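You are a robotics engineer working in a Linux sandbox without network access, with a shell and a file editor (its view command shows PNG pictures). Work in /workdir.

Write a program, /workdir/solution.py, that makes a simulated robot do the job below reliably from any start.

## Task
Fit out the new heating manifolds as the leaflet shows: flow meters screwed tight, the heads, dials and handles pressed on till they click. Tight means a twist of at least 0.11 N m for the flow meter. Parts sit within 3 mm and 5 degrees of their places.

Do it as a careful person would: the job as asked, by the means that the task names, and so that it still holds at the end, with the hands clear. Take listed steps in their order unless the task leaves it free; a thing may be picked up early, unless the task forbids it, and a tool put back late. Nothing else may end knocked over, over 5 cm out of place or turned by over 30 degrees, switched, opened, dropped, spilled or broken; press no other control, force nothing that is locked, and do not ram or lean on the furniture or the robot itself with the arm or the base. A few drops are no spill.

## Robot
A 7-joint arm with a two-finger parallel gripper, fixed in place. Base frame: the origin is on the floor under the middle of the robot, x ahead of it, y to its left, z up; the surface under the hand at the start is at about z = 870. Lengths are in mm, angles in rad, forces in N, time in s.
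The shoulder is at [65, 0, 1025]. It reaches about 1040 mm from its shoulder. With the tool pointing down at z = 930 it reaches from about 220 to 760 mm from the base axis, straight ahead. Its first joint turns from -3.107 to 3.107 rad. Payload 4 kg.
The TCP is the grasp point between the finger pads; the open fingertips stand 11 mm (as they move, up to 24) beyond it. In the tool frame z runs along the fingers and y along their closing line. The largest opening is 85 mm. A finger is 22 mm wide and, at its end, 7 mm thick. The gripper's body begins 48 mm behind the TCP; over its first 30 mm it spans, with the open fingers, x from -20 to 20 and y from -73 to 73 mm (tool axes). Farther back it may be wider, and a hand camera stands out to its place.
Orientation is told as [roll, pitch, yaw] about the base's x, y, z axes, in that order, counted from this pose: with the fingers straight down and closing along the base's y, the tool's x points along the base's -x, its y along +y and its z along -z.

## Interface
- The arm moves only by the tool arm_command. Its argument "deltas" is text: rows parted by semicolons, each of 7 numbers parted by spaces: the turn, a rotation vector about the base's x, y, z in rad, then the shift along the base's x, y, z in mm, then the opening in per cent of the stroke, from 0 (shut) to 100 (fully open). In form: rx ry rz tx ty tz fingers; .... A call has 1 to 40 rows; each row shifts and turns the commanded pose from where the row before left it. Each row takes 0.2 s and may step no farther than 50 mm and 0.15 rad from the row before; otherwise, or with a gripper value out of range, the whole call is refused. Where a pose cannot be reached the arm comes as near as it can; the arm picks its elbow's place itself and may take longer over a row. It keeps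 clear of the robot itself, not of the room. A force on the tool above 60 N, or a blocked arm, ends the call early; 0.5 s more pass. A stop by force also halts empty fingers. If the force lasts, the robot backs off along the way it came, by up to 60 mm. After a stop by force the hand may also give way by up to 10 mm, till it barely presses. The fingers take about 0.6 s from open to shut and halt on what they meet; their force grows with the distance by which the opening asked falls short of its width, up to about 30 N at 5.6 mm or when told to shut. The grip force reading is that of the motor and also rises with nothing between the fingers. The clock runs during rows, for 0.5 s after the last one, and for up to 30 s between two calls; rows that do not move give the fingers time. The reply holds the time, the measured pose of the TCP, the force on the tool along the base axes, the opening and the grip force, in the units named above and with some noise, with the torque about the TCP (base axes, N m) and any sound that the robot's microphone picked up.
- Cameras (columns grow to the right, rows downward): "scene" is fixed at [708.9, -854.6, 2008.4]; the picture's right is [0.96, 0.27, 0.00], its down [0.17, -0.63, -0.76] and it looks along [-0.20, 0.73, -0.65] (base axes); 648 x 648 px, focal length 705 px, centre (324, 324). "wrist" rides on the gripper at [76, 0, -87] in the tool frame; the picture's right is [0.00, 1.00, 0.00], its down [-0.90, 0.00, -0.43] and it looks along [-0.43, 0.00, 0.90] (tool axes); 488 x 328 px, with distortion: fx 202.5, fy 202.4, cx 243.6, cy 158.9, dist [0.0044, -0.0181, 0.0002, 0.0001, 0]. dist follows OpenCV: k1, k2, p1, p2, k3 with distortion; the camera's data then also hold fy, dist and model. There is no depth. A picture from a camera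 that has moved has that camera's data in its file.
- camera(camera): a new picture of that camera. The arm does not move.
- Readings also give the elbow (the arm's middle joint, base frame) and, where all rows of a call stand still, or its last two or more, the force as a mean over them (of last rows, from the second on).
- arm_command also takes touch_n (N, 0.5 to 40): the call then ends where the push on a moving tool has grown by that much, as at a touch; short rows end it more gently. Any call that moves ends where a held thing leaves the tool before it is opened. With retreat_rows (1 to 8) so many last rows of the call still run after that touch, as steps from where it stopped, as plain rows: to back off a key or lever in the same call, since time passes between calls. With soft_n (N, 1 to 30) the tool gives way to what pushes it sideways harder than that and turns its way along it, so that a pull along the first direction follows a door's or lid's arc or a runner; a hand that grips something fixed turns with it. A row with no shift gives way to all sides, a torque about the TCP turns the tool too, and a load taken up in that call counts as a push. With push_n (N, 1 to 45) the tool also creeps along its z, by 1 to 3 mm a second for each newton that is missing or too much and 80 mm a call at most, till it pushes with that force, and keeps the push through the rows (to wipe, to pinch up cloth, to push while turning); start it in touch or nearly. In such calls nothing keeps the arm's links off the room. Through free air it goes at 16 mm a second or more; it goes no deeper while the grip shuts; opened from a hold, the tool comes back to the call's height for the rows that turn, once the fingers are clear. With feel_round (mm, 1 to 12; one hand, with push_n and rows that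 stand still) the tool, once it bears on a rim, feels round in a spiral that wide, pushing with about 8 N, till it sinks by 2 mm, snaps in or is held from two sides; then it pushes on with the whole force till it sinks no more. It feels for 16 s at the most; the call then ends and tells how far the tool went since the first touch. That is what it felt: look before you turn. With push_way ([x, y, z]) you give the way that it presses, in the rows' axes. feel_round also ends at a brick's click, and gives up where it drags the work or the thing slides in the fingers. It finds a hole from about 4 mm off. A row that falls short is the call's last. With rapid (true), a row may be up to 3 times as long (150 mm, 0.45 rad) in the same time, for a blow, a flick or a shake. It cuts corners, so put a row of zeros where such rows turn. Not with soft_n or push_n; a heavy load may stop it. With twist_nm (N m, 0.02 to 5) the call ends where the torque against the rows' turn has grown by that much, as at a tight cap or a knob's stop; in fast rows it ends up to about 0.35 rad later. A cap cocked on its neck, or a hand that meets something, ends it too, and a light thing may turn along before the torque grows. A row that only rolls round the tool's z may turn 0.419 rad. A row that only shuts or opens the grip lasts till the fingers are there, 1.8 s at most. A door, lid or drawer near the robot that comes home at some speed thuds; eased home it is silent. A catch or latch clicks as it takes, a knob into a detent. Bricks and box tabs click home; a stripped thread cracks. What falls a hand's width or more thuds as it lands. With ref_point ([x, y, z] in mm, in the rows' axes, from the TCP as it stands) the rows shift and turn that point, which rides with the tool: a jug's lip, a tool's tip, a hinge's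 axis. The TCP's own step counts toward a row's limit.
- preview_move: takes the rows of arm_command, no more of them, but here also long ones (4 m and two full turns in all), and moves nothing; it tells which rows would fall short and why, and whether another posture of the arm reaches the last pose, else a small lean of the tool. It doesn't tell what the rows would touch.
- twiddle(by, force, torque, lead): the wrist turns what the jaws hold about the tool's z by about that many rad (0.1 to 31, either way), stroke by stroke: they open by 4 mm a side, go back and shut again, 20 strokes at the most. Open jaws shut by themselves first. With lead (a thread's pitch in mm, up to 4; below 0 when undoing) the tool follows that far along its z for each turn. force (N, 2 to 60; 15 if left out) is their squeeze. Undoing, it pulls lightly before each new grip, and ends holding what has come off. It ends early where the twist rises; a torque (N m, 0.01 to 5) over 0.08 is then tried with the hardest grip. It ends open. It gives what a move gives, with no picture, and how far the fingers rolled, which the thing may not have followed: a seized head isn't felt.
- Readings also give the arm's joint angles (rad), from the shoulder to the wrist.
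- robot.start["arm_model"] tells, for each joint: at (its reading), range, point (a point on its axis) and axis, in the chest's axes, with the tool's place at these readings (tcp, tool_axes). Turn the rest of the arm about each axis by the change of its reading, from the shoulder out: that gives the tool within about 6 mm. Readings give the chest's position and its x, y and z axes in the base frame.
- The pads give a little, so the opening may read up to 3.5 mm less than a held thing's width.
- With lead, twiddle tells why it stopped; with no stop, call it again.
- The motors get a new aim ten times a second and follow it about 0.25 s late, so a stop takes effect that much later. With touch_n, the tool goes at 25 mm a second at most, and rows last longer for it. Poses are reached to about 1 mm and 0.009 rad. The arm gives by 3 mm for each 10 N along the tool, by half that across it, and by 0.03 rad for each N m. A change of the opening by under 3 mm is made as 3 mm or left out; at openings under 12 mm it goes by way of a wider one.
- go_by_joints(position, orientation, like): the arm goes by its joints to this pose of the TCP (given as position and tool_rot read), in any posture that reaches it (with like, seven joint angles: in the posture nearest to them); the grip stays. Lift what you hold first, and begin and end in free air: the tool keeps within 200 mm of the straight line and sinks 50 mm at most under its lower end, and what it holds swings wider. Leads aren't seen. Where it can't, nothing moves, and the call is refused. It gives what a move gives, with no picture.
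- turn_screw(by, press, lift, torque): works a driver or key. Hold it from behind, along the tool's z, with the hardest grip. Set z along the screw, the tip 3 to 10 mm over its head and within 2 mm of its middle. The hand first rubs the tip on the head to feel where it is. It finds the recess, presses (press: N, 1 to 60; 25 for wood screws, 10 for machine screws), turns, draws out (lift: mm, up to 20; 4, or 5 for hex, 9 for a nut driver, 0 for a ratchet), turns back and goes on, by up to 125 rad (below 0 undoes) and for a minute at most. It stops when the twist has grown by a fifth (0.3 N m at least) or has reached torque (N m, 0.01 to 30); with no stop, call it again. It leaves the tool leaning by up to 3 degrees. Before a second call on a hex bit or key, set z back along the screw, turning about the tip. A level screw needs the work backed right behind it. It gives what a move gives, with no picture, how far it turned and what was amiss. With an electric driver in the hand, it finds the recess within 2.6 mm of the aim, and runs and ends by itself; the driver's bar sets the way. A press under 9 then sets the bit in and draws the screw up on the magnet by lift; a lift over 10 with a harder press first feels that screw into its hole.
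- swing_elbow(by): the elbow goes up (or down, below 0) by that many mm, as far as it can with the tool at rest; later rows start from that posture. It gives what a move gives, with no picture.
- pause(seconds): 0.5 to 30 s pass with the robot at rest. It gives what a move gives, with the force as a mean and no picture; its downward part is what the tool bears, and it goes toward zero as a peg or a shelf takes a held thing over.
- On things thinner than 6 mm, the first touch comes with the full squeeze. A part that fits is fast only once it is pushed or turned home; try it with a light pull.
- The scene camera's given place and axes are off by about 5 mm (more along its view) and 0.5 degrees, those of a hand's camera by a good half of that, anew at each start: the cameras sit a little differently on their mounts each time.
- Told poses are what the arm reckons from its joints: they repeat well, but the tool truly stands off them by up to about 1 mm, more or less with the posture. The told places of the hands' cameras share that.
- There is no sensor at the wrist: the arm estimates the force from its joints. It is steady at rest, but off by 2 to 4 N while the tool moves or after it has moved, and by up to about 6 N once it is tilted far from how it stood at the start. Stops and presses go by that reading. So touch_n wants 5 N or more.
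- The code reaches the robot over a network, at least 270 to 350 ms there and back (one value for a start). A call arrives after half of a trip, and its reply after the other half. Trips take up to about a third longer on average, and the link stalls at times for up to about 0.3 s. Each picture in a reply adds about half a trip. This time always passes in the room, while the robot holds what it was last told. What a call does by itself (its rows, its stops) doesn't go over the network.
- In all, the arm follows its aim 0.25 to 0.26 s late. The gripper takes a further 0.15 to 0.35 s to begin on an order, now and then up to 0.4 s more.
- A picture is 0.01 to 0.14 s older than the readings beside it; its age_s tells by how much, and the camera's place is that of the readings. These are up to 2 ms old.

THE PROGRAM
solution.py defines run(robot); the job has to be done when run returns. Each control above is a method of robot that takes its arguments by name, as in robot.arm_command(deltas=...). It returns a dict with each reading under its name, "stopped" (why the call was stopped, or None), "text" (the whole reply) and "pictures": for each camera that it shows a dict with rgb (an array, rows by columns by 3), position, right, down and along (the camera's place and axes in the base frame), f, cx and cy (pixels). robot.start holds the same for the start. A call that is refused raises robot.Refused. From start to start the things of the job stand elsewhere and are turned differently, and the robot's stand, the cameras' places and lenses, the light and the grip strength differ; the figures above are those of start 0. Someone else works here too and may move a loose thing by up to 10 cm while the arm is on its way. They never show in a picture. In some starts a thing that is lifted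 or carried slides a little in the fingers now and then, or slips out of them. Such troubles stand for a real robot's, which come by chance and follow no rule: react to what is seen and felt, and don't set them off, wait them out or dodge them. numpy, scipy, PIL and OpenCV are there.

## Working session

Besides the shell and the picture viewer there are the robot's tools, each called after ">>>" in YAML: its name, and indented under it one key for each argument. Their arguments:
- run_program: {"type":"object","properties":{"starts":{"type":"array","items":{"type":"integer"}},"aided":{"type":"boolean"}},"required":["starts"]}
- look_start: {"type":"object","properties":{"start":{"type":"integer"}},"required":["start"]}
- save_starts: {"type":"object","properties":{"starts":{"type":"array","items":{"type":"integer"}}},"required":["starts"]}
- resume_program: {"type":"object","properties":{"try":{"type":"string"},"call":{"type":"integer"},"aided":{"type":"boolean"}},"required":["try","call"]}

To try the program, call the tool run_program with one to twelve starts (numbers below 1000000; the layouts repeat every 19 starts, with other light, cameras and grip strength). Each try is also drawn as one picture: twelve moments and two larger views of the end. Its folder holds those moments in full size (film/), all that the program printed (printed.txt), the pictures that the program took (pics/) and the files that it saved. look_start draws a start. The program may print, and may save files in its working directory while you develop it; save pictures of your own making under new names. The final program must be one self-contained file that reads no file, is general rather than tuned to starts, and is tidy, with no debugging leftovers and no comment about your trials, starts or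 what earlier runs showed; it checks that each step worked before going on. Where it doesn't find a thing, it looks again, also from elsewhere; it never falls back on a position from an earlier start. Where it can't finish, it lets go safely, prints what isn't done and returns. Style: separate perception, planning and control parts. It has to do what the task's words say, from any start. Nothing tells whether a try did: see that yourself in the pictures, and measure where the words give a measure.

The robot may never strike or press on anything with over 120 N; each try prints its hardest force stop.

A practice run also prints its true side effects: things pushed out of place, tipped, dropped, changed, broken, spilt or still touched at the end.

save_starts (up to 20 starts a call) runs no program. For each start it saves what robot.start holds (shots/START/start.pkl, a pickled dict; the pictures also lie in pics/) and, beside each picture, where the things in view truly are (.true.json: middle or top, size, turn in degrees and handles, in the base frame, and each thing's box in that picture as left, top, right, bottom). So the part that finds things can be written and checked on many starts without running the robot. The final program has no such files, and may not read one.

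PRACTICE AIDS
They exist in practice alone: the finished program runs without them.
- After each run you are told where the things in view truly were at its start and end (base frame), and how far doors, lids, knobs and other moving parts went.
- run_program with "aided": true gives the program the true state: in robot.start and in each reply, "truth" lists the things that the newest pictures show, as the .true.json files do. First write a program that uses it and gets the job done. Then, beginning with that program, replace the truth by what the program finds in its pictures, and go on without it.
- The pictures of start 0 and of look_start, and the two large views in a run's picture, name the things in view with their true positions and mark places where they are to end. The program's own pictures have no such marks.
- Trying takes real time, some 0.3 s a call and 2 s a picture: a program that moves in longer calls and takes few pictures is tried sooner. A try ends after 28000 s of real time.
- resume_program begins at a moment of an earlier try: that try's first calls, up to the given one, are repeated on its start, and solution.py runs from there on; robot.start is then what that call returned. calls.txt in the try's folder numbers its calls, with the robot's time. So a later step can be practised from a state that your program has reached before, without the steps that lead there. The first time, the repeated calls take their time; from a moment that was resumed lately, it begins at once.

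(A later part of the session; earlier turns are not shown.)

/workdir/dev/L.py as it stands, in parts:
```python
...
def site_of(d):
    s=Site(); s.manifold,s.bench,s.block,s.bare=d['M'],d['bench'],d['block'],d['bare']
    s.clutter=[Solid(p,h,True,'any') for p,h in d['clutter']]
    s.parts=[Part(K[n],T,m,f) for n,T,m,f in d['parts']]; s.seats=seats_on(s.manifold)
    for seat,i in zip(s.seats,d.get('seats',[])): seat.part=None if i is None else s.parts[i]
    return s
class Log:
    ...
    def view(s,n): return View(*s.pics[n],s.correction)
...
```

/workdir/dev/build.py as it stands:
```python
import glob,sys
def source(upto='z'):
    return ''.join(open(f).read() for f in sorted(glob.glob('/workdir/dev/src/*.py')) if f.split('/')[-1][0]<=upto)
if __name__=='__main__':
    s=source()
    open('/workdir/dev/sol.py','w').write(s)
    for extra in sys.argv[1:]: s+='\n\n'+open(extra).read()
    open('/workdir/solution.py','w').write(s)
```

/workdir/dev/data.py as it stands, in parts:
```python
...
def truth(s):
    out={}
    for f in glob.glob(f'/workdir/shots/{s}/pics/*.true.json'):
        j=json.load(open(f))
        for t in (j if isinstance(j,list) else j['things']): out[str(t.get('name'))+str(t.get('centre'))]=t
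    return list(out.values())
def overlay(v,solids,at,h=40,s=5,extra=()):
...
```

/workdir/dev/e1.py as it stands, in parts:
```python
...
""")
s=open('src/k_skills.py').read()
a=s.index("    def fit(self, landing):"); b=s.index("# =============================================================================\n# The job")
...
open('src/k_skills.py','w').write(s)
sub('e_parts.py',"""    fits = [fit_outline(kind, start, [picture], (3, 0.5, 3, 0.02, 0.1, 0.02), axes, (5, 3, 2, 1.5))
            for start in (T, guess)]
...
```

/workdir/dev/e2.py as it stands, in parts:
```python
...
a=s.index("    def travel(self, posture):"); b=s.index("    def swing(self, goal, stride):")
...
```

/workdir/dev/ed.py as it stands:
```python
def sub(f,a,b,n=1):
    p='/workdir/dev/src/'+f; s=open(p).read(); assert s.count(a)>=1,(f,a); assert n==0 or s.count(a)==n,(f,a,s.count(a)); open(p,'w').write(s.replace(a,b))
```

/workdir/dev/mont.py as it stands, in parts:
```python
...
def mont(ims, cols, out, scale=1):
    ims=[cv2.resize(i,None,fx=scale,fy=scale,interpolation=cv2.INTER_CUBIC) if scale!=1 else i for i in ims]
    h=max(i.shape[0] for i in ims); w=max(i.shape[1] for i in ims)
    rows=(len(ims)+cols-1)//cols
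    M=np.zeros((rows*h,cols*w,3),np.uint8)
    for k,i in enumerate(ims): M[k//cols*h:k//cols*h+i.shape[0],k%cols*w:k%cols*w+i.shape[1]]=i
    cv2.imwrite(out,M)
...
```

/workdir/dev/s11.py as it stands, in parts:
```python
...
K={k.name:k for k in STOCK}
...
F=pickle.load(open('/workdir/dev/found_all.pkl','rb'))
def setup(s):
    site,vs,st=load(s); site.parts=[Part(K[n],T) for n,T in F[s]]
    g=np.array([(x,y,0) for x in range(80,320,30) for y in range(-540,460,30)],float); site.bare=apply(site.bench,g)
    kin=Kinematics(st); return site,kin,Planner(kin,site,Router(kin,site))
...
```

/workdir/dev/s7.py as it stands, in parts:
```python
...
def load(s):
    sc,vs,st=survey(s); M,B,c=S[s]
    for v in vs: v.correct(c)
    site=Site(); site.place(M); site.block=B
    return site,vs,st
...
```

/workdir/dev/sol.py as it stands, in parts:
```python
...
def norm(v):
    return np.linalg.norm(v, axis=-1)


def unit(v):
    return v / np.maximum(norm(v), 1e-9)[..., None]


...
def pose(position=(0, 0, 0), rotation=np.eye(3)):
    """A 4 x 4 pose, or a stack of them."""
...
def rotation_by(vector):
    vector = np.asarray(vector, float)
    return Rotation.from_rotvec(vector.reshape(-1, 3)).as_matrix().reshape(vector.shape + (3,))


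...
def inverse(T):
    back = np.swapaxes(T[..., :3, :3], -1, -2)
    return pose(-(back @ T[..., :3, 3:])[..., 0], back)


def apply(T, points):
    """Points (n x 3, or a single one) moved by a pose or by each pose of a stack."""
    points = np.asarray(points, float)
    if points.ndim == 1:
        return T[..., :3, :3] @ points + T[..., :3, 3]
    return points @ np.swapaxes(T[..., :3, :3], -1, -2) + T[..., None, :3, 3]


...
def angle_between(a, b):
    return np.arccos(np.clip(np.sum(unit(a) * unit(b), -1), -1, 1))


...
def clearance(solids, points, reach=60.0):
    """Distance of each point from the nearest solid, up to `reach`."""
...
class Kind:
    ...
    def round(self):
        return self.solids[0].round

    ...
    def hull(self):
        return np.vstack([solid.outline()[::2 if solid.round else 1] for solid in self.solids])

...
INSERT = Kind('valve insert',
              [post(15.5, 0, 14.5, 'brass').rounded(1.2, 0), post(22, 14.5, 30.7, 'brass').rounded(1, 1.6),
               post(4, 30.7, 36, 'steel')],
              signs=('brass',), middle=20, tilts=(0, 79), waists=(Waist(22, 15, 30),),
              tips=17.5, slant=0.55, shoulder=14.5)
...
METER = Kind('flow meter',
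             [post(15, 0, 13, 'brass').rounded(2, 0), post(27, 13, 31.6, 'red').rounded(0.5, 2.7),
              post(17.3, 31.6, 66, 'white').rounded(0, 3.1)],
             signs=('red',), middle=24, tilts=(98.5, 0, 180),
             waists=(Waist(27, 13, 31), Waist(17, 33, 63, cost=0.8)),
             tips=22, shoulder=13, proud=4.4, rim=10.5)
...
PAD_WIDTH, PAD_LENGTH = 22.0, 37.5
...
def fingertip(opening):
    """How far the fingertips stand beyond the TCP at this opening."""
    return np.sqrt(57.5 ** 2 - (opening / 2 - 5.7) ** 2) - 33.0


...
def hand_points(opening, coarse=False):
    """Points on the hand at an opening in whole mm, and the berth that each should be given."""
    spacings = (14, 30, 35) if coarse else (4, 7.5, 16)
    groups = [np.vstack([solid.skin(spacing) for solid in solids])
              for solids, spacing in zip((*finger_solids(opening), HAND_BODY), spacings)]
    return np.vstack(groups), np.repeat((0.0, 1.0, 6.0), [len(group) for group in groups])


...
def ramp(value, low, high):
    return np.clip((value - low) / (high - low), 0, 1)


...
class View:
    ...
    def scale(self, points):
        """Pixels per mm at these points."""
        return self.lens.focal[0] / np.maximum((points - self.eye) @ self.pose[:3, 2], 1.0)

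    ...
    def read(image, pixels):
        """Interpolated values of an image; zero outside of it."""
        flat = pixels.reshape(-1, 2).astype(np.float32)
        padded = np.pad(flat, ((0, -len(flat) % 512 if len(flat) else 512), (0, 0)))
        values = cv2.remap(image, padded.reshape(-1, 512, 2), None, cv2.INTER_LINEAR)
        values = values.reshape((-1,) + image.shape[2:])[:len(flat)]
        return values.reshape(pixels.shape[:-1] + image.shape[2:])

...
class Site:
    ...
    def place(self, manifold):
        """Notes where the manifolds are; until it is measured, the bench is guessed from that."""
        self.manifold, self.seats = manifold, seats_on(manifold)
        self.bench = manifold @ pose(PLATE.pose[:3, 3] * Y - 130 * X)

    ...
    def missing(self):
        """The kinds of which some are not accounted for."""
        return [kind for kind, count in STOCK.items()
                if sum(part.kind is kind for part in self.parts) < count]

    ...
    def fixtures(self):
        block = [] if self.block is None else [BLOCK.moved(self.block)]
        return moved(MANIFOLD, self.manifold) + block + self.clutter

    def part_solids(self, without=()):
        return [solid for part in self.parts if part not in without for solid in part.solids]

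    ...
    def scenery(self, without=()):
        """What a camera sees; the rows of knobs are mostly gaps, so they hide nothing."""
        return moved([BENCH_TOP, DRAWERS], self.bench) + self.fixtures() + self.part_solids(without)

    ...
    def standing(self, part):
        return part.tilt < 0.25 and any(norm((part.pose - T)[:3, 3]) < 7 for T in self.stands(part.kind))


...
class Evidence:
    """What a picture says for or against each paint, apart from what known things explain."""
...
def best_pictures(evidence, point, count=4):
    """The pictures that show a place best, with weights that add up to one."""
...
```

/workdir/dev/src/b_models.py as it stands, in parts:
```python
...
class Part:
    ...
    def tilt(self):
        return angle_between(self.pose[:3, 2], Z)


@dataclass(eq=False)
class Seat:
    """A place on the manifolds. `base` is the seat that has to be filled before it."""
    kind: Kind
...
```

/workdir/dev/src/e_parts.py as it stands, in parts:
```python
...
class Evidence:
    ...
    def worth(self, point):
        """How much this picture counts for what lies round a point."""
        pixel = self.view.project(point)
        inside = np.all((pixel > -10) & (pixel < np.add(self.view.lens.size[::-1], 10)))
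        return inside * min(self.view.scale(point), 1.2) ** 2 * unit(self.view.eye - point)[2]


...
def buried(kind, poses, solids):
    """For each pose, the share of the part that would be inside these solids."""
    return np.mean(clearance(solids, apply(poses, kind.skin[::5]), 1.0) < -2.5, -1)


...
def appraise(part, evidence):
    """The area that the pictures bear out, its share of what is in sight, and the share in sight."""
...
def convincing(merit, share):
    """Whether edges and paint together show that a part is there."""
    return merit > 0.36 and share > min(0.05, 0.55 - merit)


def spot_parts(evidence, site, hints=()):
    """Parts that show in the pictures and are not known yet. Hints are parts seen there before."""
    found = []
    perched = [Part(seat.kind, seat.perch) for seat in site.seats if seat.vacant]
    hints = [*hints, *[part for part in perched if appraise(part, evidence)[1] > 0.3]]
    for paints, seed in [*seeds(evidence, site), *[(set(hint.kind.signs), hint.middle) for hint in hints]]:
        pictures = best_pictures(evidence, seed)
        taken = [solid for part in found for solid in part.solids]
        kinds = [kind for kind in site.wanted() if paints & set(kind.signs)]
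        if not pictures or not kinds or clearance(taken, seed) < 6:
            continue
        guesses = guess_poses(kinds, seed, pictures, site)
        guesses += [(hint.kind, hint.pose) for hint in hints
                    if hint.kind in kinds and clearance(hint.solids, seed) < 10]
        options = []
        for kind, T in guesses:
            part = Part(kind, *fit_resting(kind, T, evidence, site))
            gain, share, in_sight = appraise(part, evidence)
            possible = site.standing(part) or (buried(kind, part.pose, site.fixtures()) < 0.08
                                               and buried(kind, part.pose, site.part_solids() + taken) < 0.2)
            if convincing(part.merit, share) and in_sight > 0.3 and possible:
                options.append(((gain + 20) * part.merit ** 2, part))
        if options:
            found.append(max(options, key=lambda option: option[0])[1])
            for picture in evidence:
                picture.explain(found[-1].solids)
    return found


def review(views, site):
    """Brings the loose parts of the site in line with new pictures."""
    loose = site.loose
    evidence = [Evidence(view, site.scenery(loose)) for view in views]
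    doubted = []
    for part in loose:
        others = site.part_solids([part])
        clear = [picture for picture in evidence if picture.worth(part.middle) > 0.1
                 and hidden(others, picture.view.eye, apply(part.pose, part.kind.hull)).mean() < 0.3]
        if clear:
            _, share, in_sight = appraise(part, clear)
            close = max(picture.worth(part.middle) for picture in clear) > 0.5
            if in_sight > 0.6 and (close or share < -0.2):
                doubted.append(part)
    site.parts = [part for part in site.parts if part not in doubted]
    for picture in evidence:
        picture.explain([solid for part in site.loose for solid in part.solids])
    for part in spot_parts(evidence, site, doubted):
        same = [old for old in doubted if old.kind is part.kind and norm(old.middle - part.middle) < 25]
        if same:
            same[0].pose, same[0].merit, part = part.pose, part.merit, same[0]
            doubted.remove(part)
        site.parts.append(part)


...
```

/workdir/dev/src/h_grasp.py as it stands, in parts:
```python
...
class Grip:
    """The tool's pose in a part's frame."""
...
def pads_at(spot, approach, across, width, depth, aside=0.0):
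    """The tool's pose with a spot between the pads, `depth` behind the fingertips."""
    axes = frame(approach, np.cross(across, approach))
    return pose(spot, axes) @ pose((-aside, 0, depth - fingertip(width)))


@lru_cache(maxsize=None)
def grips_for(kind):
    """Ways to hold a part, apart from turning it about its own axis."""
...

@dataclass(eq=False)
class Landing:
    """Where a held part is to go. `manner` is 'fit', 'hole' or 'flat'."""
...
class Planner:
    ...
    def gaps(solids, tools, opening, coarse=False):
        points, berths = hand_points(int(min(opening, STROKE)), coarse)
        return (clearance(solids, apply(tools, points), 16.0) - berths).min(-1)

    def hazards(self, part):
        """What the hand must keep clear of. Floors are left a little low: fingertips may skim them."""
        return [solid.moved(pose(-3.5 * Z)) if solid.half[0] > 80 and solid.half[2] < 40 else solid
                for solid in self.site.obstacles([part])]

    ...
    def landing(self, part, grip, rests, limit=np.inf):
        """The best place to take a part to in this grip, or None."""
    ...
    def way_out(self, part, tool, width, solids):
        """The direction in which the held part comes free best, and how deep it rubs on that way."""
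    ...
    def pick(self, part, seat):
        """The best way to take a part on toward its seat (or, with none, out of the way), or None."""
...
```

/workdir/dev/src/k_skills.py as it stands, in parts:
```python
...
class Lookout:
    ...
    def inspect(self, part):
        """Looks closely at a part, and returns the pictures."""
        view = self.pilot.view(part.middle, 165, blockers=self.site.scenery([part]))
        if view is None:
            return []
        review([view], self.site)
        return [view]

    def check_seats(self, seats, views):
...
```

View /workdir/dev/a.png

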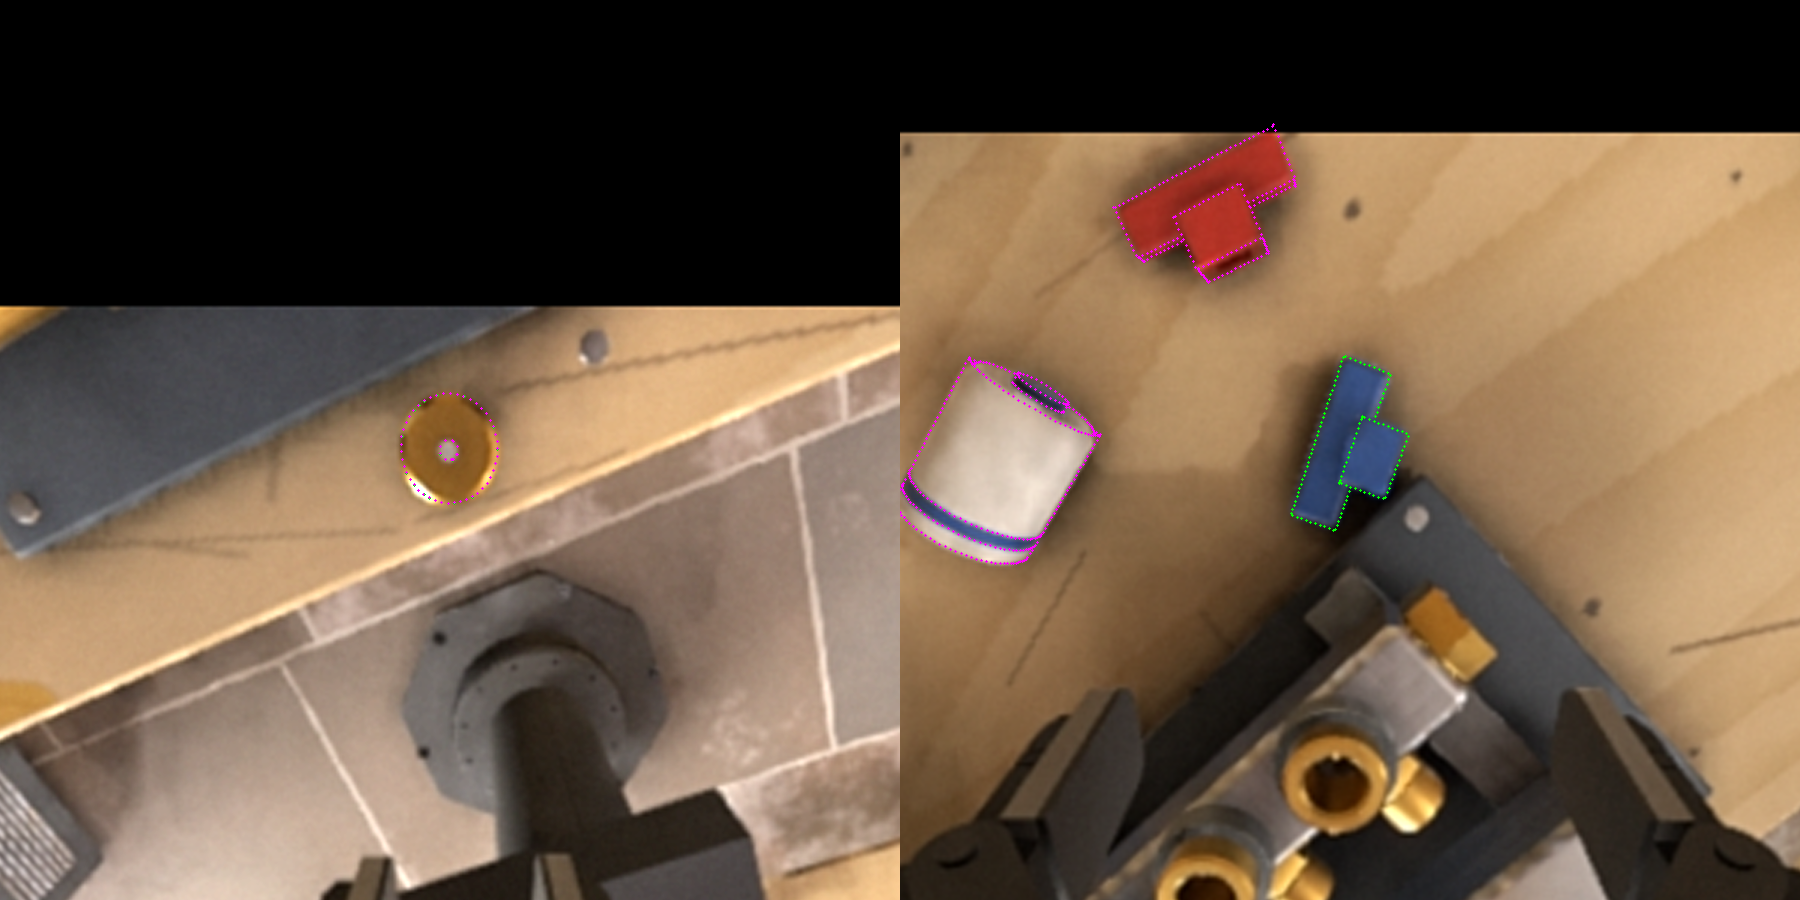

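```bash
cd /workdir/dev; export OMP_NUM_THREADS=1; cut -c1-200 ../runs/014_start1/trace.txt | head -30; python - <<'E'
from L import *
L=Log('14_1')
for n,kw,r in L.sites:
    s=site_of(r); print(n,kw,len(s.parts),[(apply(inverse(s.manifold),p.middle).round(1).tolist(),round(p.merit,2)) for p in s.loose if p.kind is INSERT])
E
```

```text
44 103s setup 10s [-132.   -99.5] clutter [[-93, 568]] 666 missing [] 16 
46 113s plan head[-71,-335,20] t90 m0.83 TRUE[0.5,-0.1,-0.1] t90 c6.8 w40/56 sl75 lean15 -> flat0 [-62, -380] 1.3s
53 128s   reach TRUE[0.5,-0.3,0.0] t90 short 0.1
61 145s   inhand same m0.85 TRUE[0.7,-0.0,0.3] t0
63 151s   lowered -0.2 
70 164s plan blue dial[0,87,36] t0 m0.98 TRUE[0.2,1.0,0.0] t0 c3.3 w40/56 sl0 lean0 -> hole0 [-29, 167] 1.2s
78 184s   reach TRUE[0.4,-1.1,0.1] t0 short 1.3
84 194s   inhand same m0.68 TRUE[0.9,-0.5,-0.8] t0
86 200s   lowered -0.7 
91 206s plan meter[77,121,15] t99 m0.89 TRUE[1.5,0.9,-0.4] t98 c11.2 w17/33 sl105 lean6 -> flat98 [158, 64] 1.6s
97 219s   reach TRUE[1.2,-0.7,0.5] t98 short 1.3
104 233s   inhand same m0.71 TRUE[-0.2,-0.2,0.6] t99
106 238s   lowered -0.0 
111 247s plan insert[-25,391,20] t0 m0.75 TRUE[0.1,1.4,0.0] t0 c1.1 w22/38 sl0 lean0 -> fit0 [42, -83] 0.9s
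117 262s   reach TRUE[1.5,-1.1,0.0] t0 short 0.6
124 275s   inhand same m0.65 TRUE[0.9,0.6,-0.3] t0
126 281s   lowered -0.3 
126 281s   drop_in True -0.3  
129 284s   seat 0 [0.83, 0.6, 30.89, 0.06, 0.93] TRUE[1.2,0.9,-0.3] t0
132 288s plan insert[120,-38,20] t0 m0.96 TRUE[0.4,1.0,-0.0] t0 c1.1 w22/38 sl0 lean0 -> fit0 [42, -133] 0.8s
139 305s   reach TRUE[1.0,-0.8,0.0] t0 short 0.1
146 319s   inhand same m0.45 TRUE[0.0,-0.7,0.4] t0
148 325s   lowered -0.2 
148 325s   drop_in True -0.2  
151 329s   seat 1 [0.67, 0.78, 78.75, 0.15, 0.93] TRUE[1.2,-0.1,-0.3] t0
155 337s plan insert[-109,-14,20] t0 m0.77 TRUE[1.0,1.4,-0.0] t0 NONE 1.7s
157 344s CRASH Traceback (most recent call last):
  File "solution.py", line 2502, in g
    try: r = f(*a, **k)
             ~^^^^^^^^^
44 {'tag': 'setup'} 16 [([119.2, -37.6, 20.2], np.float64(0.84)), ([-25.2, 390.7, 20.2], np.float64(0.83)), ([-102.6, 215.8, 20.2], np.float64(0.69)), ([-109.9, -14.7, 20.2], np.float64(0.68))]
44 {'tag': 'inspect', 'part': 1} 16 [([119.2, -37.6, 20.2], np.float64(0.84)), ([-25.2, 390.7, 20.2], np.float64(0.83)), ([-102.6, 215.8, 20.2], np.float64(0.69)), ([-109.9, -14.7, 20.2], np.float64(0.68))]
46 {'tag': 'pick', 'part': 15, 'seat': None} 16 [([119.2, -37.6, 20.2], np.float64(0.84)), ([-25.2, 390.7, 20.2], np.float64(0.83)), ([-102.6, 215.8, 20.2], np.float64(0.69)), ([-109.9, -14.7, 20.2], np.float64(0.68))]
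65 {'tag': 'inspect', 'part': 3} 16 [([119.2, -37.6, 20.2], np.float64(0.84)), ([-25.2, 390.7, 20.2], np.float64(0.83)), ([-102.6, 215.8, 20.2], np.float64(0.69)), ([-109.9, -14.7, 20.2], np.float64(0.68))]
70 {'tag': 'pick', 'part': 12, 'seat': None} 16 [([119.2, -37.6, 20.2], np.float64(0.84)), ([-25.2, 390.7, 20.2], np.float64(0.83)), ([-102.6, 215.8, 20.2], np.float64(0.69)), ([-108.2, -14.7, 20.2], np.float64(0.72))]
88 {'tag': 'inspect', 'part': 12} 16 [([119.2, -37.6, 20.2], np.float64(0.84)), ([-25.2, 390.7, 20.2], np.float64(0.83)), ([-102.6, 215.8, 20.2], np.float64(0.69)), ([-108.2, -14.7, 20.2], np.float64(0.72))]
91 {'tag': 'pick', 'part': 14, 'seat': None} 16 [([-25.2, 390.7, 20.2], np.float64(0.83)), ([-102.6, 215.8, 20.2], np.float64(0.69)), ([-108.2, -14.7, 20.2], np.float64(0.72)), ([119.4, -38.9, 20.2], np.float64(0.76))]
108 {'tag': 'inspect', 'part': 8} 16 [([-25.2, 390.7, 20.2], np.float64(0.83)), ([-102.6, 215.8, 20.2], np.float64(0.69)), ([-108.2, -14.7, 20.2], np.float64(0.72)), ([119.4, -38.9, 20.2], np.float64(0.76))]
111 {'tag': 'pick', 'part': 16, 'seat': 0} 17 [([-108.2, -14.7, 20.2], np.float64(0.72)), ([119.4, -38.9, 20.2], np.float64(0.76)), ([-106.5, 206.6, 12.0], np.float64(0.86)), ([-24.9, 390.6, 20.2], np.float64(0.75))]
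129 {'tag': 'seat', 'seat': 0, 'views': 1} 17 [([-108.2, -14.7, 20.2], np.float64(0.72)), ([119.4, -38.9, 20.2], np.float64(0.76)), ([-106.5, 206.6, 12.0], np.float64(0.86))]
129 {'tag': 'inspect', 'part': 10} 17 [([-108.2, -14.7, 20.2], np.float64(0.72)), ([119.4, -38.9, 20.2], np.float64(0.76)), ([-106.5, 206.6, 12.0], np.float64(0.86))]
132 {'tag': 'pick', 'part': 15, 'seat': 1} 17 [([-106.5, 206.6, 12.0], np.float64(0.86)), ([119.8, -38.1, 20.2], np.float64(0.96)), ([-114.3, -15.5, 20.2], np.float64(0.84))]
151 {'tag': 'seat', 'seat': 1, 'views': 1} 17 [([-106.5, 206.6, 12.0], np.float64(0.86)), ([-114.3, -15.5, 20.2], np.float64(0.84))]
151 {'tag': 'inspect', 'part': 15} 17 [([-106.5, 206.6, 12.0], np.float64(0.86)), ([-114.3, -15.5, 20.2], np.float64(0.84))]
155 {'tag': 'pick', 'part': 15, 'seat': 2} 18 [([-108.8, -14.5, 20.2], np.float64(0.77)), ([-103.3, 226.3, 12.0], np.float64(0.93)), ([-108.8, -14.5, 20.2], np.float64(0.75))]
```

```bash
cd /workdir/dev; export OMP_NUM_THREADS=1; cat > q4.py <<'E'
from L import *
ims=[]
L=Log('14_1'); Mi=inverse(L.site(44).manifold)
for n in (111,155):
    site=L.site(n); v=L.view(n)
    for p in site.loose:
        if p.kind is INSERT and apply(Mi,p.middle)[1]>150 and apply(Mi,p.middle)[1]<300: ims.append(overlay(v,p.solids,p.middle,50,6)); print(v.scale(p.middle),unit(v.eye-p.middle))
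print([(apply(Mi,t['centre']).round(),t['tilt']) for t in truth(1) if 'insert' in t['name']])
mont(ims,2,'/workdir/dev/a.png')
E
python q4.py
```

```text
0.869184574882984 [0.28490433 0.61502895 0.73523392]
1.0480526747855634 [-0.02428425 -0.81223981  0.58281795]
[(array([-103.,  217.,   18.]), 0), (array([120., -37.,  18.]), 0), (array([-108.,  -13.,   18.]), 0), (array([-25., 392.,  18.]), 0)]
```

View /workdir/dev/a.png

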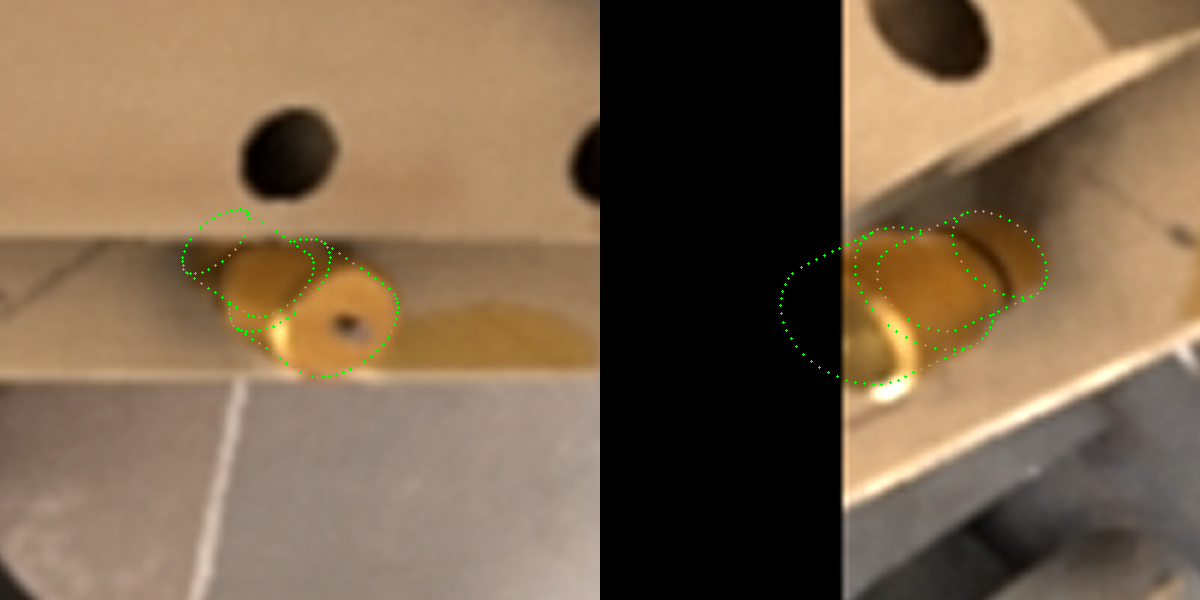

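```bash
cd /workdir/dev; export OMP_NUM_THREADS=1; cat > e3.py <<'E'
from ed import sub
sub('e_parts.py',"""            possible = site.standing(part) or (buried(kind, part.pose, site.fixtures()) < 0.08
                                               and buried(kind, part.pose, site.part_solids() + taken) < 0.2)
            if convincing(part.merit, share) and in_sight > 0.3 and possible:
""","""            if convincing(part.merit, share) and in_sight > 0.3 and has_room(part, site, taken):
""")
sub('e_parts.py',"""def spot_parts(evidence, site, hints=()):
    \"\"\"Parts that show in the pictures and are not known yet. Hints are parts seen there before.\"\"\"
    found = []
    perched = [Part(seat.kind, seat.perch) for seat in site.seats if seat.vacant]
    hints = [*hints, *[part for part in perched if appraise(part, evidence)[1] > 0.3]]
""","""def has_room(part, site, taken):
    \"\"\"Whether a part can be where it seems to be, beside what is known and the solids just found.\"\"\"
    others = site.part_solids() + taken
    if site.standing(part):
        return clearance(taken + [solid for other in site.loose for solid in other.solids], part.middle) > 1
    return (buried(part.kind, part.pose, site.fixtures()) < 0.08
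            and buried(part.kind, part.pose, others) < 0.2 and clearance(others, part.middle) > 1)


def spot_parts(evidence, site, hints=()):
    \"\"\"Parts that show in the pictures and are not known yet. Hints are parts seen there before.\"\"\"
    found = []
    perched = [Part(seat.kind, seat.perch) for seat in site.seats
               if seat.vacant and seat.kind in site.missing()]
    hints = [*hints, *[part for part in perched if appraise(part, evidence)[1] > -0.1]]
""")
sub('e_parts.py',"""def review(views, site):
    \"\"\"Brings the loose parts of the site in line with new pictures.\"\"\"
""","""def review(views, site, subject=None):
    \"\"\"Brings the loose parts of the site, and above all the subject, in line with new pictures.\"\"\"
""")
sub('e_parts.py',"""            close = max(picture.worth(part.middle) for picture in clear) > 0.5
""","""            close = part is subject or max(picture.worth(part.middle) for picture in clear) > 1
""")
sub('k_skills.py',"""        \"\"\"Looks closely at a part, and returns the pictures.\"\"\"
        view = self.pilot.view(part.middle, 165, blockers=self.site.scenery([part]))
        if view is None:
            return []
        review([view], self.site)
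        return [view]
""","""        \"\"\"Looks closely at a part, from two sides if it is not as it seemed. Returns the pictures.\"\"\"
        known, side, views = replace(part), Z, []
        for _ in range(2):
            view = self.pilot.view(known.middle, 165, side, blockers=self.site.scenery([part]))
            if view is None:
                break
            views.append(view)
            review(views, self.site, part)
            if part in self.site.parts and part.near(known) and not part.setbacks:
                break
            side = Z + 0.6 * unit(np.cross(Z, view.eye - known.middle + X))
        return views
""")
sub('b_models.py',"""        return angle_between(self.pose[:3, 2], Z)

""","""        return angle_between(self.pose[:3, 2], Z)

    def near(self, other):
        return norm(self.middle - other.middle) < 5 and angle_between(self.pose[:3, 2], other.pose[:3, 2]) < 0.3

""")
E
python e3.py; python build.py rec.py; cat s7.py; (python s11.py "range(0,10)" > /tmp/a.txt &  python s11.py "range(10,19)" > /tmp/b.txt; wait); cat /tmp/a.txt /tmp/b.txt | cut -c1-420
```

```text
from data import *
import time
S=pickle.load(open('/workdir/dev/sites.pkl','rb'))
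def load(s):
    sc,vs,st=survey(s); M,B,c=S[s]
    for v in vs: v.correct(c)
    site=Site(); site.place(M); site.block=B
    return site,vs,st
def short(k): return {'valve insert':'insert','valve head':'head','flow meter':'meter'}.get(k,k.split()[-1]).replace('thermometer','dial')
def centre(p):
    z=p.kind.hull[:,2]; return apply(p.pose,Z*(z.min()+z.max())/2)
def compare(s,parts):
    T=[t for t in truth(s) if 'size' in t and short(t['name']) in ('insert','head','meter','dial','handle')]
    used=set(); msg=[]; E=[]
    for t in T:
        c=[(norm(centre(p)-t['centre']),i) for i,p in enumerate(parts) if short(p.kind.name)==short(t['name'])]
        d,i=min(c) if c else (999,0)
        if d>25: msg.append(f"MISS {short(t['name'])}{apply(inverse(S[s][0]),t['centre']).round()}"); continue
        used.add(i); p=parts[i]; dt=np.degrees(p.tilt)-t['tilt']; E.append((d,p.merit))
        if d>4.5 or p.merit<.45 or abs(dt)>10: msg.append(f"{short(t['name'])}{apply(inverse(S[s][0]),t['centre']).round()} d{d:.0f} tilt{np.degrees(p.tilt):.0f}/{t['tilt']} {p.merit:.2f}")
    for i,p in enumerate(parts):
        if i not in used: msg.append(f"GHOST {p.kind.name}{apply(inverse(S[s][0]),p.middle).round()} {p.merit:.2f}")
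    E=np.array(E)
    return f'med {np.median(E[:,0]):.1f} minmerit {E[:,1].min():.2f} '+'; '.join(msg)
if __name__=='__main__':
  out={}
  for s in eval(sys.argv[1]):
    site,vs,st=load(s); t=time.time()
    ev=[Evidence(v,site.scenery()) for v in vs]; t1=time.time()
    site.parts=spot_parts(ev,site); out[s]=[(p.kind.name,p.pose) for p in site.parts]
    print(s,'%.1f+%.1fs'%(t1-t,time.time()-t1),compare(s,site.parts))
  pickle.dump(out,open('/workdir/dev/found.pkl','wb'))
0 head90[ 150. -449.] c9.2 w40/56 sl105 flat90 8.6s; meter99[ 1. 12.] c21.2 w66/75 sl90 flat98 0.8s; meter90[ 41. 125.] c14.0 w66/75 sl90 flat98 0.7s; handle88[ 218. -530.] c13.3 w28/44 sl90 flat90 1.0s
1 meter99[ 75. 122.] c11.3 w17/33 sl105 flat98 0.7s; handle90[  71. -644.] c13.1 w28/44 sl90 flat90 0.2s; handle180[ 175. -450.   12.] NONE 0.2s
2 meter99[-111.  270.] c11.8 w17/26 sl60 hole0 1.3s; handle90[ 225. -620.] c15.2 w28/44 sl90 flat90 0.3s
3 head90[ 117. -323.] c7.1 w40/56 sl60 flat0 5.6s; meter99[ 102. -135.] c12.4 w27/36 sl105 flat98 2.9s; meter99[ 97. -42.] c11.7 w27/43 sl105 flat98 1.1s; dial46[ -65. -236.   32.] NONE 0.2s; handle92[ -72. -583.] c11.0 w22/38 sl90 flat90 1.8s
4 head90[  74. -471.] c6.8 w40/56 sl60 flat0 4.2s; meter99[ 96. 322.] c11.8 w66/82 sl90 flat98 0.4s; meter99[ 9. 10.] c12.5 w66/82 sl90 flat98 0.6s
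5 head90[ 243. -464.] c12.4 w40/56 sl45 flat0 3.6s; meter99[ 1. 23. 27.] NONE 0.3s; meter99[-109.  -29.] c10.7 w27/43 sl105 flat98 1.1s; meter80[-108.  199.] c13.8 w66/82 sl90 flat98 0.5s; dial180[-55. 396.] c12.0 w40/56 sl135 flat90 1.5s
6 insert4[194. -35.] c2.7 w22/38 sl15 fit0 4.2s; head90[  23. -534.] c7.3 w40/56 sl45 flat0 4.3s; meter99[-79. 355.] c11.4 w27/43 sl105 flat98 3.5s; dial46[-33. 173.] c5.2 w40/56 sl30 hole0 13.3s; handle87[  97. -480.] c11.7 w54/70 sl105 flat90 0.4s
7 head90[ -80. -602.] c8.9 w40/56 sl90 flat90 11.1s; dial46[-64. -31.  32.] NONE 0.4s
8 meter99[ 97. -66.] c11.1 w17/33 sl105 flat98 1.0s
9 meter99[  99. -132.] c10.6 w27/43 sl90 flat98 1.2s; handle91[  87. -322.] c11.1 w54/70 sl90 flat90 0.2s
10 meter99[74. 64.] c12.9 w66/82 sl90 flat98 0.6s; dial180[144. 205.] c12.0 w40/56 sl135 flat90 2.2s; handle90[ 230. -386.] c17.9 w22/27 sl135 flat90 0.9s
11 insert3[-59. 427.] c2.6 w22/38 sl15 fit0 10.9s; meter84[-104.  234.] c12.4 w66/82 sl90 flat98 0.7s
12 insert0[ 32. 133.  19.] NONE 0.6s; meter99[170. 323.] c10.9 w27/43 sl105 flat98 0.8s; meter99[ 4. 12. 27.] NONE 0.3s; meter99[ -5. 105.] c12.5 w27/36 sl105 flat98 1.4s; meter97[-71. 108.] c10.6 w27/43 sl105 flat98 0.9s; dial180[-63. 396.] c11.8 w40/56 sl135 flat90 1.2s; handle90[ 100. -294.    7.] NONE 0.1s; handle99[ 181. -314.] c10.8 w54/70 sl105 flat90 0.2s
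13 meter99[169.  99.] c12.1 w66/82 sl90 flat98 1.2s
14 insert0[ 11. 389.] c2.6 w22/38 sl15 fit0 10.4s; meter99[ 84. 121.] c10.7 w27/43 sl105 flat98 0.5s; meter99[105. -75.] c11.3 w27/36 sl90 flat98 1.5s; meter99[100. 227.] c11.4 w17/33 sl105 flat98 1.2s; handle180[  -7. -155.   24.] NONE 0.2s
15 meter99[ 70. 352.] c11.8 w27/36 sl90 flat98 1.5s; handle87[ 179. -275.] c12.9 w28/44 sl90 flat90 0.2s
16 meter99[-2.  8.] c12.2 w66/82 sl90 flat98 0.6s; meter95[-107.  229.] c13.1 w66/82 sl90 flat98 0.4s
17 insert90[-112.  182.] c13.6 w36/45 sl90 flat79 0.5s; meter99[-4. 26. 27.] NONE 0.3s; meter99[ 54. 346.] c11.6 w66/82 sl90 flat98 1.2s; dial180[-94. 391.] c11.9 w40/56 sl135 flat90 1.4s
18 meter99[127. -37.] c11.6 w27/36 sl120 flat98 2.1s; meter99[ 96. -97.] c11.6 w66/82 sl90 flat98 2.2s; dial180[ 54. 394.] c11.7 w40/56 sl135 flat90 1.4s; handle83[ 226. -404.    7.] NONE 0.1s
```

```bash
cd /workdir/dev; export OMP_NUM_THREADS=1; sed -i "s#pickle.dump(out,open('/workdir/dev/found.pkl','wb'))#pickle.dump(out,open('/workdir/dev/found%s.pkl'%(sys.argv[2:]+[''])[0],'wb'))#" s7.py; (python s7.py "range(0,10)" A > /tmp/a.txt &  python s7.py "range(10,19)" B > /tmp/b.txt; wait); cat /tmp/a.txt /tmp/b.txt | cut -c1-330; python -c "
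import pickle
d=pickle.load(open('foundA.pkl','rb')); d.update(pickle.load(open('foundB.pkl','rb'))); pickle.dump(d,open('found_all.pkl','wb'))"
```

```text
0 0.8+4.7s med 2.0 minmerit 0.46 
1 0.6+4.5s med 1.4 minmerit 0.64 
2 0.5+4.7s med 0.6 minmerit 0.62 
3 0.5+4.6s med 1.1 minmerit 0.84 
4 0.5+5.0s med 1.6 minmerit 0.60 
5 0.5+5.8s med 1.5 minmerit 0.73 
6 0.5+6.3s med 0.8 minmerit 0.74 
7 0.5+5.6s med 1.3 minmerit 0.70 
8 0.5+5.4s med 2.2 minmerit 0.76 
9 0.5+6.3s med 1.2 minmerit 0.77 
10 0.7+5.7s med 1.6 minmerit 0.65 insert[-95. 123.  16.] d6 tilt0/0 0.71; GHOST valve head[-84. 570.  18.] 0.39
11 0.7+6.3s med 0.6 minmerit 0.53 MISS meter[-110.    4.   15.]
12 0.5+4.9s med 1.6 minmerit 0.42 head[ 163. -476.   19.] d3 tilt90/90 0.42
13 0.5+5.6s med 1.0 minmerit 0.69 
14 0.5+5.6s med 1.1 minmerit 0.70 MISS insert[-106.   -2.   17.]
15 0.5+5.4s med 0.7 minmerit 0.58 GHOST red handle[ 178. -275.    7.] 0.91
16 0.5+5.0s med 1.7 minmerit 0.64 MISS dial[-111.   59.   19.]
17 0.5+5.9s med 1.0 minmerit 0.72 
18 0.5+5.2s med 0.9 minmerit 0.56 MISS insert[-99.  61.  18.]
```

```bash
cd /workdir/dev; export OMP_NUM_THREADS=1; (python s11.py "range(0,10)" > /tmp/a.txt &  python s11.py "range(10,19)" > /tmp/b.txt; wait); cat /tmp/a.txt /tmp/b.txt | tr ';' '\n' | awk '/^[0-9]/{s=$1} /NONE|c1[4-9]|c2[0-9]/{print s": "$0}' | cut -c1-100; cat > q5.py <<'E'
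from s11 import *
ims=[]
for s,at in eval(sys.argv[1]):
    site,vs,st=load(s); site.parts=[Part(K[n],T) for n,T in F[s]]
    p=min(site.parts,key=lambda p:norm(apply(inverse(site.manifold),p.middle)[:2]-at))
    ev=[Evidence(v,site.scenery([p])) for v in vs]
    v=best_pictures(ev,p.middle)[0][1].view
    im=overlay(v,p.solids,p.middle,60,4); cv2.putText(im,'%d %s'%(s,at),(5,20),0,.7,(255,255,255),2); ims.append(im)
mont(ims,4,'/workdir/dev/a.png')
E
python q5.py "[(3,(-65,-236)),(7,(-64,-31)),(5,(1,23)),(12,(4,12)),(17,(-4,26)),(12,(32,133)),(18,(226,-404)),(14,(-8,-145))]"
```

```text
0:  meter99[ 1. 14.] c20.7 w66/71 sl90 flat98 0.8s
0:  meter90[ 40. 125.] c14.0 w66/75 sl90 flat98 0.8s
2:  handle90[ 225. -620.] c15.0 w28/44 sl90 flat90 0.2s
5:  meter98[ 1. 24. 27.] NONE 0.3s
10:  handle90[ 232. -386.] c20.8 w22/27 sl150 flat90 0.8s
11:  meter98[-106.  235.] c19.4 w17/22 sl105 flat98 0.3s
12:  meter99[ 4. 13. 27.] NONE 0.3s
12:  handle90[ 101. -295.    7.] NONE 0.1s
14:  meter98[  -8. -154.   27.] NONE 0.3s
17: 17 meter98[-4. 24. 27.] NONE 0.3s
```

View /workdir/dev/a.png

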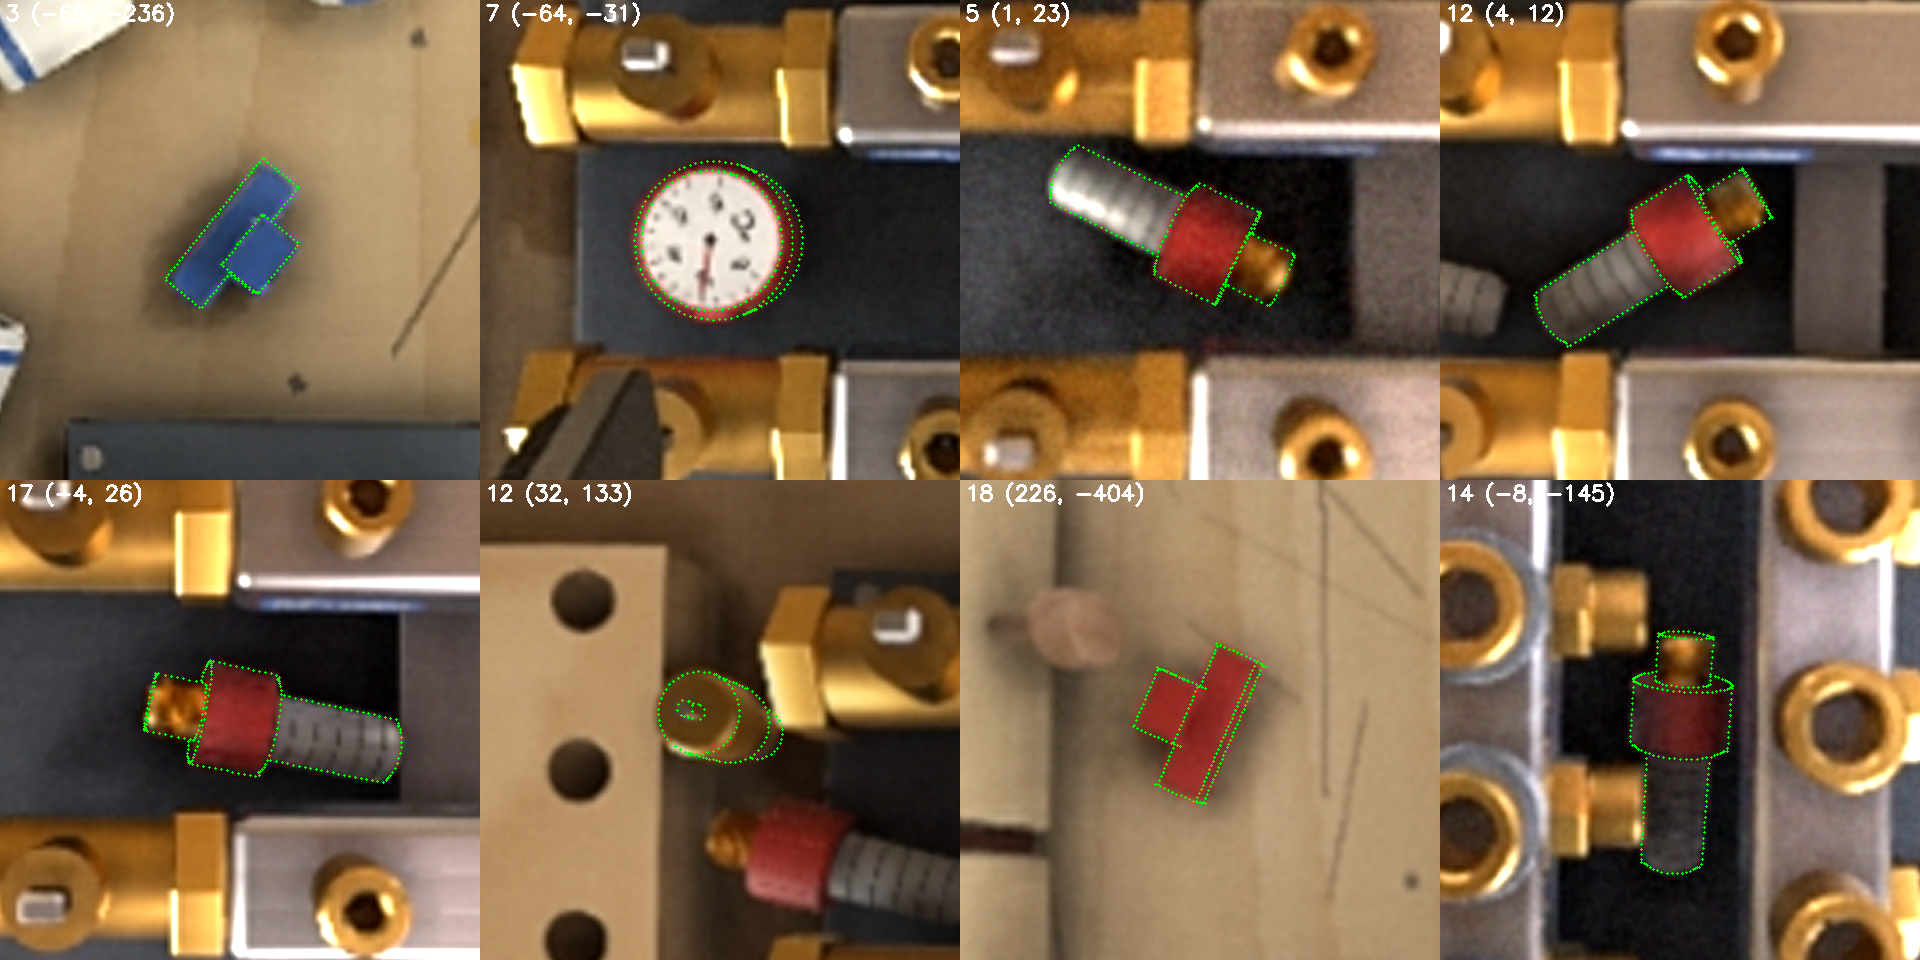

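```bash
cd /workdir/dev; export OMP_NUM_THREADS=1; cat > e4.py <<'E'
from ed import sub
s=open('src/h_grasp.py').read()
a=s.index("@lru_cache(maxsize=None)\ndef grips_for"); b=s.index("@dataclass(eq=False)\nclass Landing")
s=s[:a]+'''def waist_grips(kind, waist, across):
    first = waist is kind.waists[0]
    line = np.outer(np.arange(waist.low + 0.5, waist.high), Z)
    face = (line + np.outer((-0.4, 0, 0.4), np.cross(across, Z) * waist.flat)[:, None]).reshape(-1, 3)
    if first:
        yield Grip(pads_at(Z * kind.tips, -Z, across, waist.width, 0), waist.width, 0, True)
    middles = line.mean(0) + np.outer((0,) if len(line) < 25 else (-9, 0, 9), Z)
    depths = (2.5, 4, 5.5, 8) if waist.flat else (3, 6.5, 10.5, 16)
    for middle, slant, depth, aside in itertools.product(
            middles, np.radians(np.arange(0, 181, 15)), depths, (-7, -4, 0, 4, 7)):
        approach = rotation_by(np.abs(across) * slant) @ -Z
        tool = pads_at(middle, approach, across, waist.width, depth, aside)
        x, _, z = apply(inverse(tool), face).T
        z = fingertip(waist.width) - z
        inset = np.minimum.reduce([PAD_WIDTH / 2 - np.abs(x), z, PAD_LENGTH - z])
        held = np.sum(ramp(inset, 0, 2) if waist.flat else ramp(inset, 1, 5)) / 3
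        if held > 4:
            lever = norm(face[inset > 0].mean(0) - kind.pivot)
            fitting = first and slant <= kind.slant and kind is not METER
            yield Grip(tool, waist.width, waist.cost + 12 / held + lever / 40, fitting)


def end_grips(kind, across):
    """Grips from end to end. A long part may be taken askew, which gets the fingers into a narrow place."""
    length = kind.hull[:, 2].max()
    swings = (0,) if kind.round else np.radians(np.arange(-60, 61, 15))
    skews, asides = (np.arange(-3, 4) * 0.09, np.arange(-6, 7) * 1.5) if length > 60 else ((0,), (-6, 0, 6))
    for swing, skew, depth, aside in itertools.product(swings, skews, (0.5, 3, 5.5, 10), asides):
        offset = abs(aside) + abs(skew) * length / 2
        if offset < 10.5:
            width = length + round(7 * abs(skew))
            tool = pads_at(Z * length / 2, rotation_by(Z * swing) @ -Y, rotation_by(Y * skew) @ across,
                           width, depth, aside)
            yield Grip(tool, width, 1.0 + 10 / (depth + 3) + offset / 8 + 4 * abs(skew))


@lru_cache(maxsize=None)
def grips_for(kind):
    """Ways to hold a part, apart from turning it about its own axis."""
    def fits(grip):
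        points, berths = hand_points(int(grip.width + 2))
        return np.all(clearance(kind.solids, apply(grip.tool, points), 8.0) > berths)

    grips = []
    for side in (1, -1):
        grips += end_grips(kind, side * Z)
        for waist in kind.waists:
            grips += waist_grips(kind, waist, side * np.array(waist.across, float))
    return [grip for grip in grips if fits(grip)]


'''+s[b:]
open('src/h_grasp.py','w').write(s)
E
python e4.py; python build.py rec.py; cat > q6.py <<'E'
from s11 import *
for s,at in eval(sys.argv[1]):
    site,kin,pl=setup(s)
    p=min(site.parts,key=lambda p:norm(apply(inverse(site.manifold),p.middle)[:2]-at))
    t=time.time(); k=pl.pick(p,None); t=time.time()-t
    if k is None: print(s,at,'NONE %.1f'%t); continue
    T=inverse(site.manifold)@k.path[2]
    print(s,at,f"c{k.cost:.1f} gc{k.grip.cost:.1f} w{k.grip.width:.0f}/{k.opening} sl{np.degrees(k.grip.slant):.0f} {k.landing.manner} lc{k.landing.cost:.1f} {t:.1f}s",T[:3,3].round(),T[:3,2].round(2),T[:3,1].round(2),'gap %.1f'%pl.gaps(pl.hazards(p),k.path[2],k.opening),k.way_out.round(1))
E
python q6.py "[(0,(1,14)),(5,(1,23)),(12,(4,12)),(17,(-4,26)),(12,(32,133)),(12,(100,-295)),(14,(-8,-145)),(16,(0,8)),(4,(9,10)),(11,(-106,235)),(10,(232,-386))]"
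```

```text
0 (1, 14) c13.2 gc3.8 w67/83 sl90 flat lc8.4 3.5s [-2. 24. 40.] [-0.13 -0.18 -0.97] [ 0.15 -0.97  0.16] gap 5.8 [0. 0. 1.]
5 (1, 23) c14.8 gc4.9 w68/84 sl90 flat lc8.4 1.0s [ 4. 35. 39.] [ 0.09 -0.21 -0.97] [ 0.17  0.97 -0.19] gap 4.9 [-0.3  0.3  0.9]
12 (4, 12) NONE 0.5
17 (-4, 26) NONE 0.5
12 (32, 133) c13.6 gc1.2 w22/27 sl0 hole lc4.0 1.9s [ 31. 129.  40.] [-0. -0. -1.] [ 0.97 -0.24 -0.  ] gap 0.7 [0. 0. 1.]
12 (100, -295) NONE 0.7
14 (-8, -145) c21.6 gc3.2 w66/71 sl90 flat lc8.4 0.9s [ -10. -143.   40.] [-0.18 -0.14 -0.97] [-0.04 -0.99  0.15] gap 0.8 [0. 0. 1.]
16 (0, 8) c12.4 gc2.7 w66/82 sl90 flat lc8.4 1.4s [-1. 20. 40.] [-0.15 -0.17 -0.97] [ 0.13 -0.98  0.15] gap 6.0 [0. 0. 1.]
4 (9, 10) c12.2 gc3.0 w66/82 sl90 flat lc8.3 1.0s [ 5. 22. 40.] [ 0.01 -0.15 -0.99] [ 0.06 -0.99  0.15] gap 7.1 [0. 0. 1.]
11 (-106, 235) c19.0 gc3.8 w66/71 sl90 flat lc8.5 1.0s [-118.  225.   25.] [ 0.19  0.13 -0.97] [-0.11 -0.98 -0.15] gap 1.5 [0.  0.4 0.9]
10 (232, -386) c20.8 gc2.4 w22/27 sl150 flat lc9.7 0.7s [ 211. -371.   23.] [ 0.69 -0.52 -0.5 ] [-0.6 -0.8  0. ] gap 1.3 [-0.8  0.   0.6]
```

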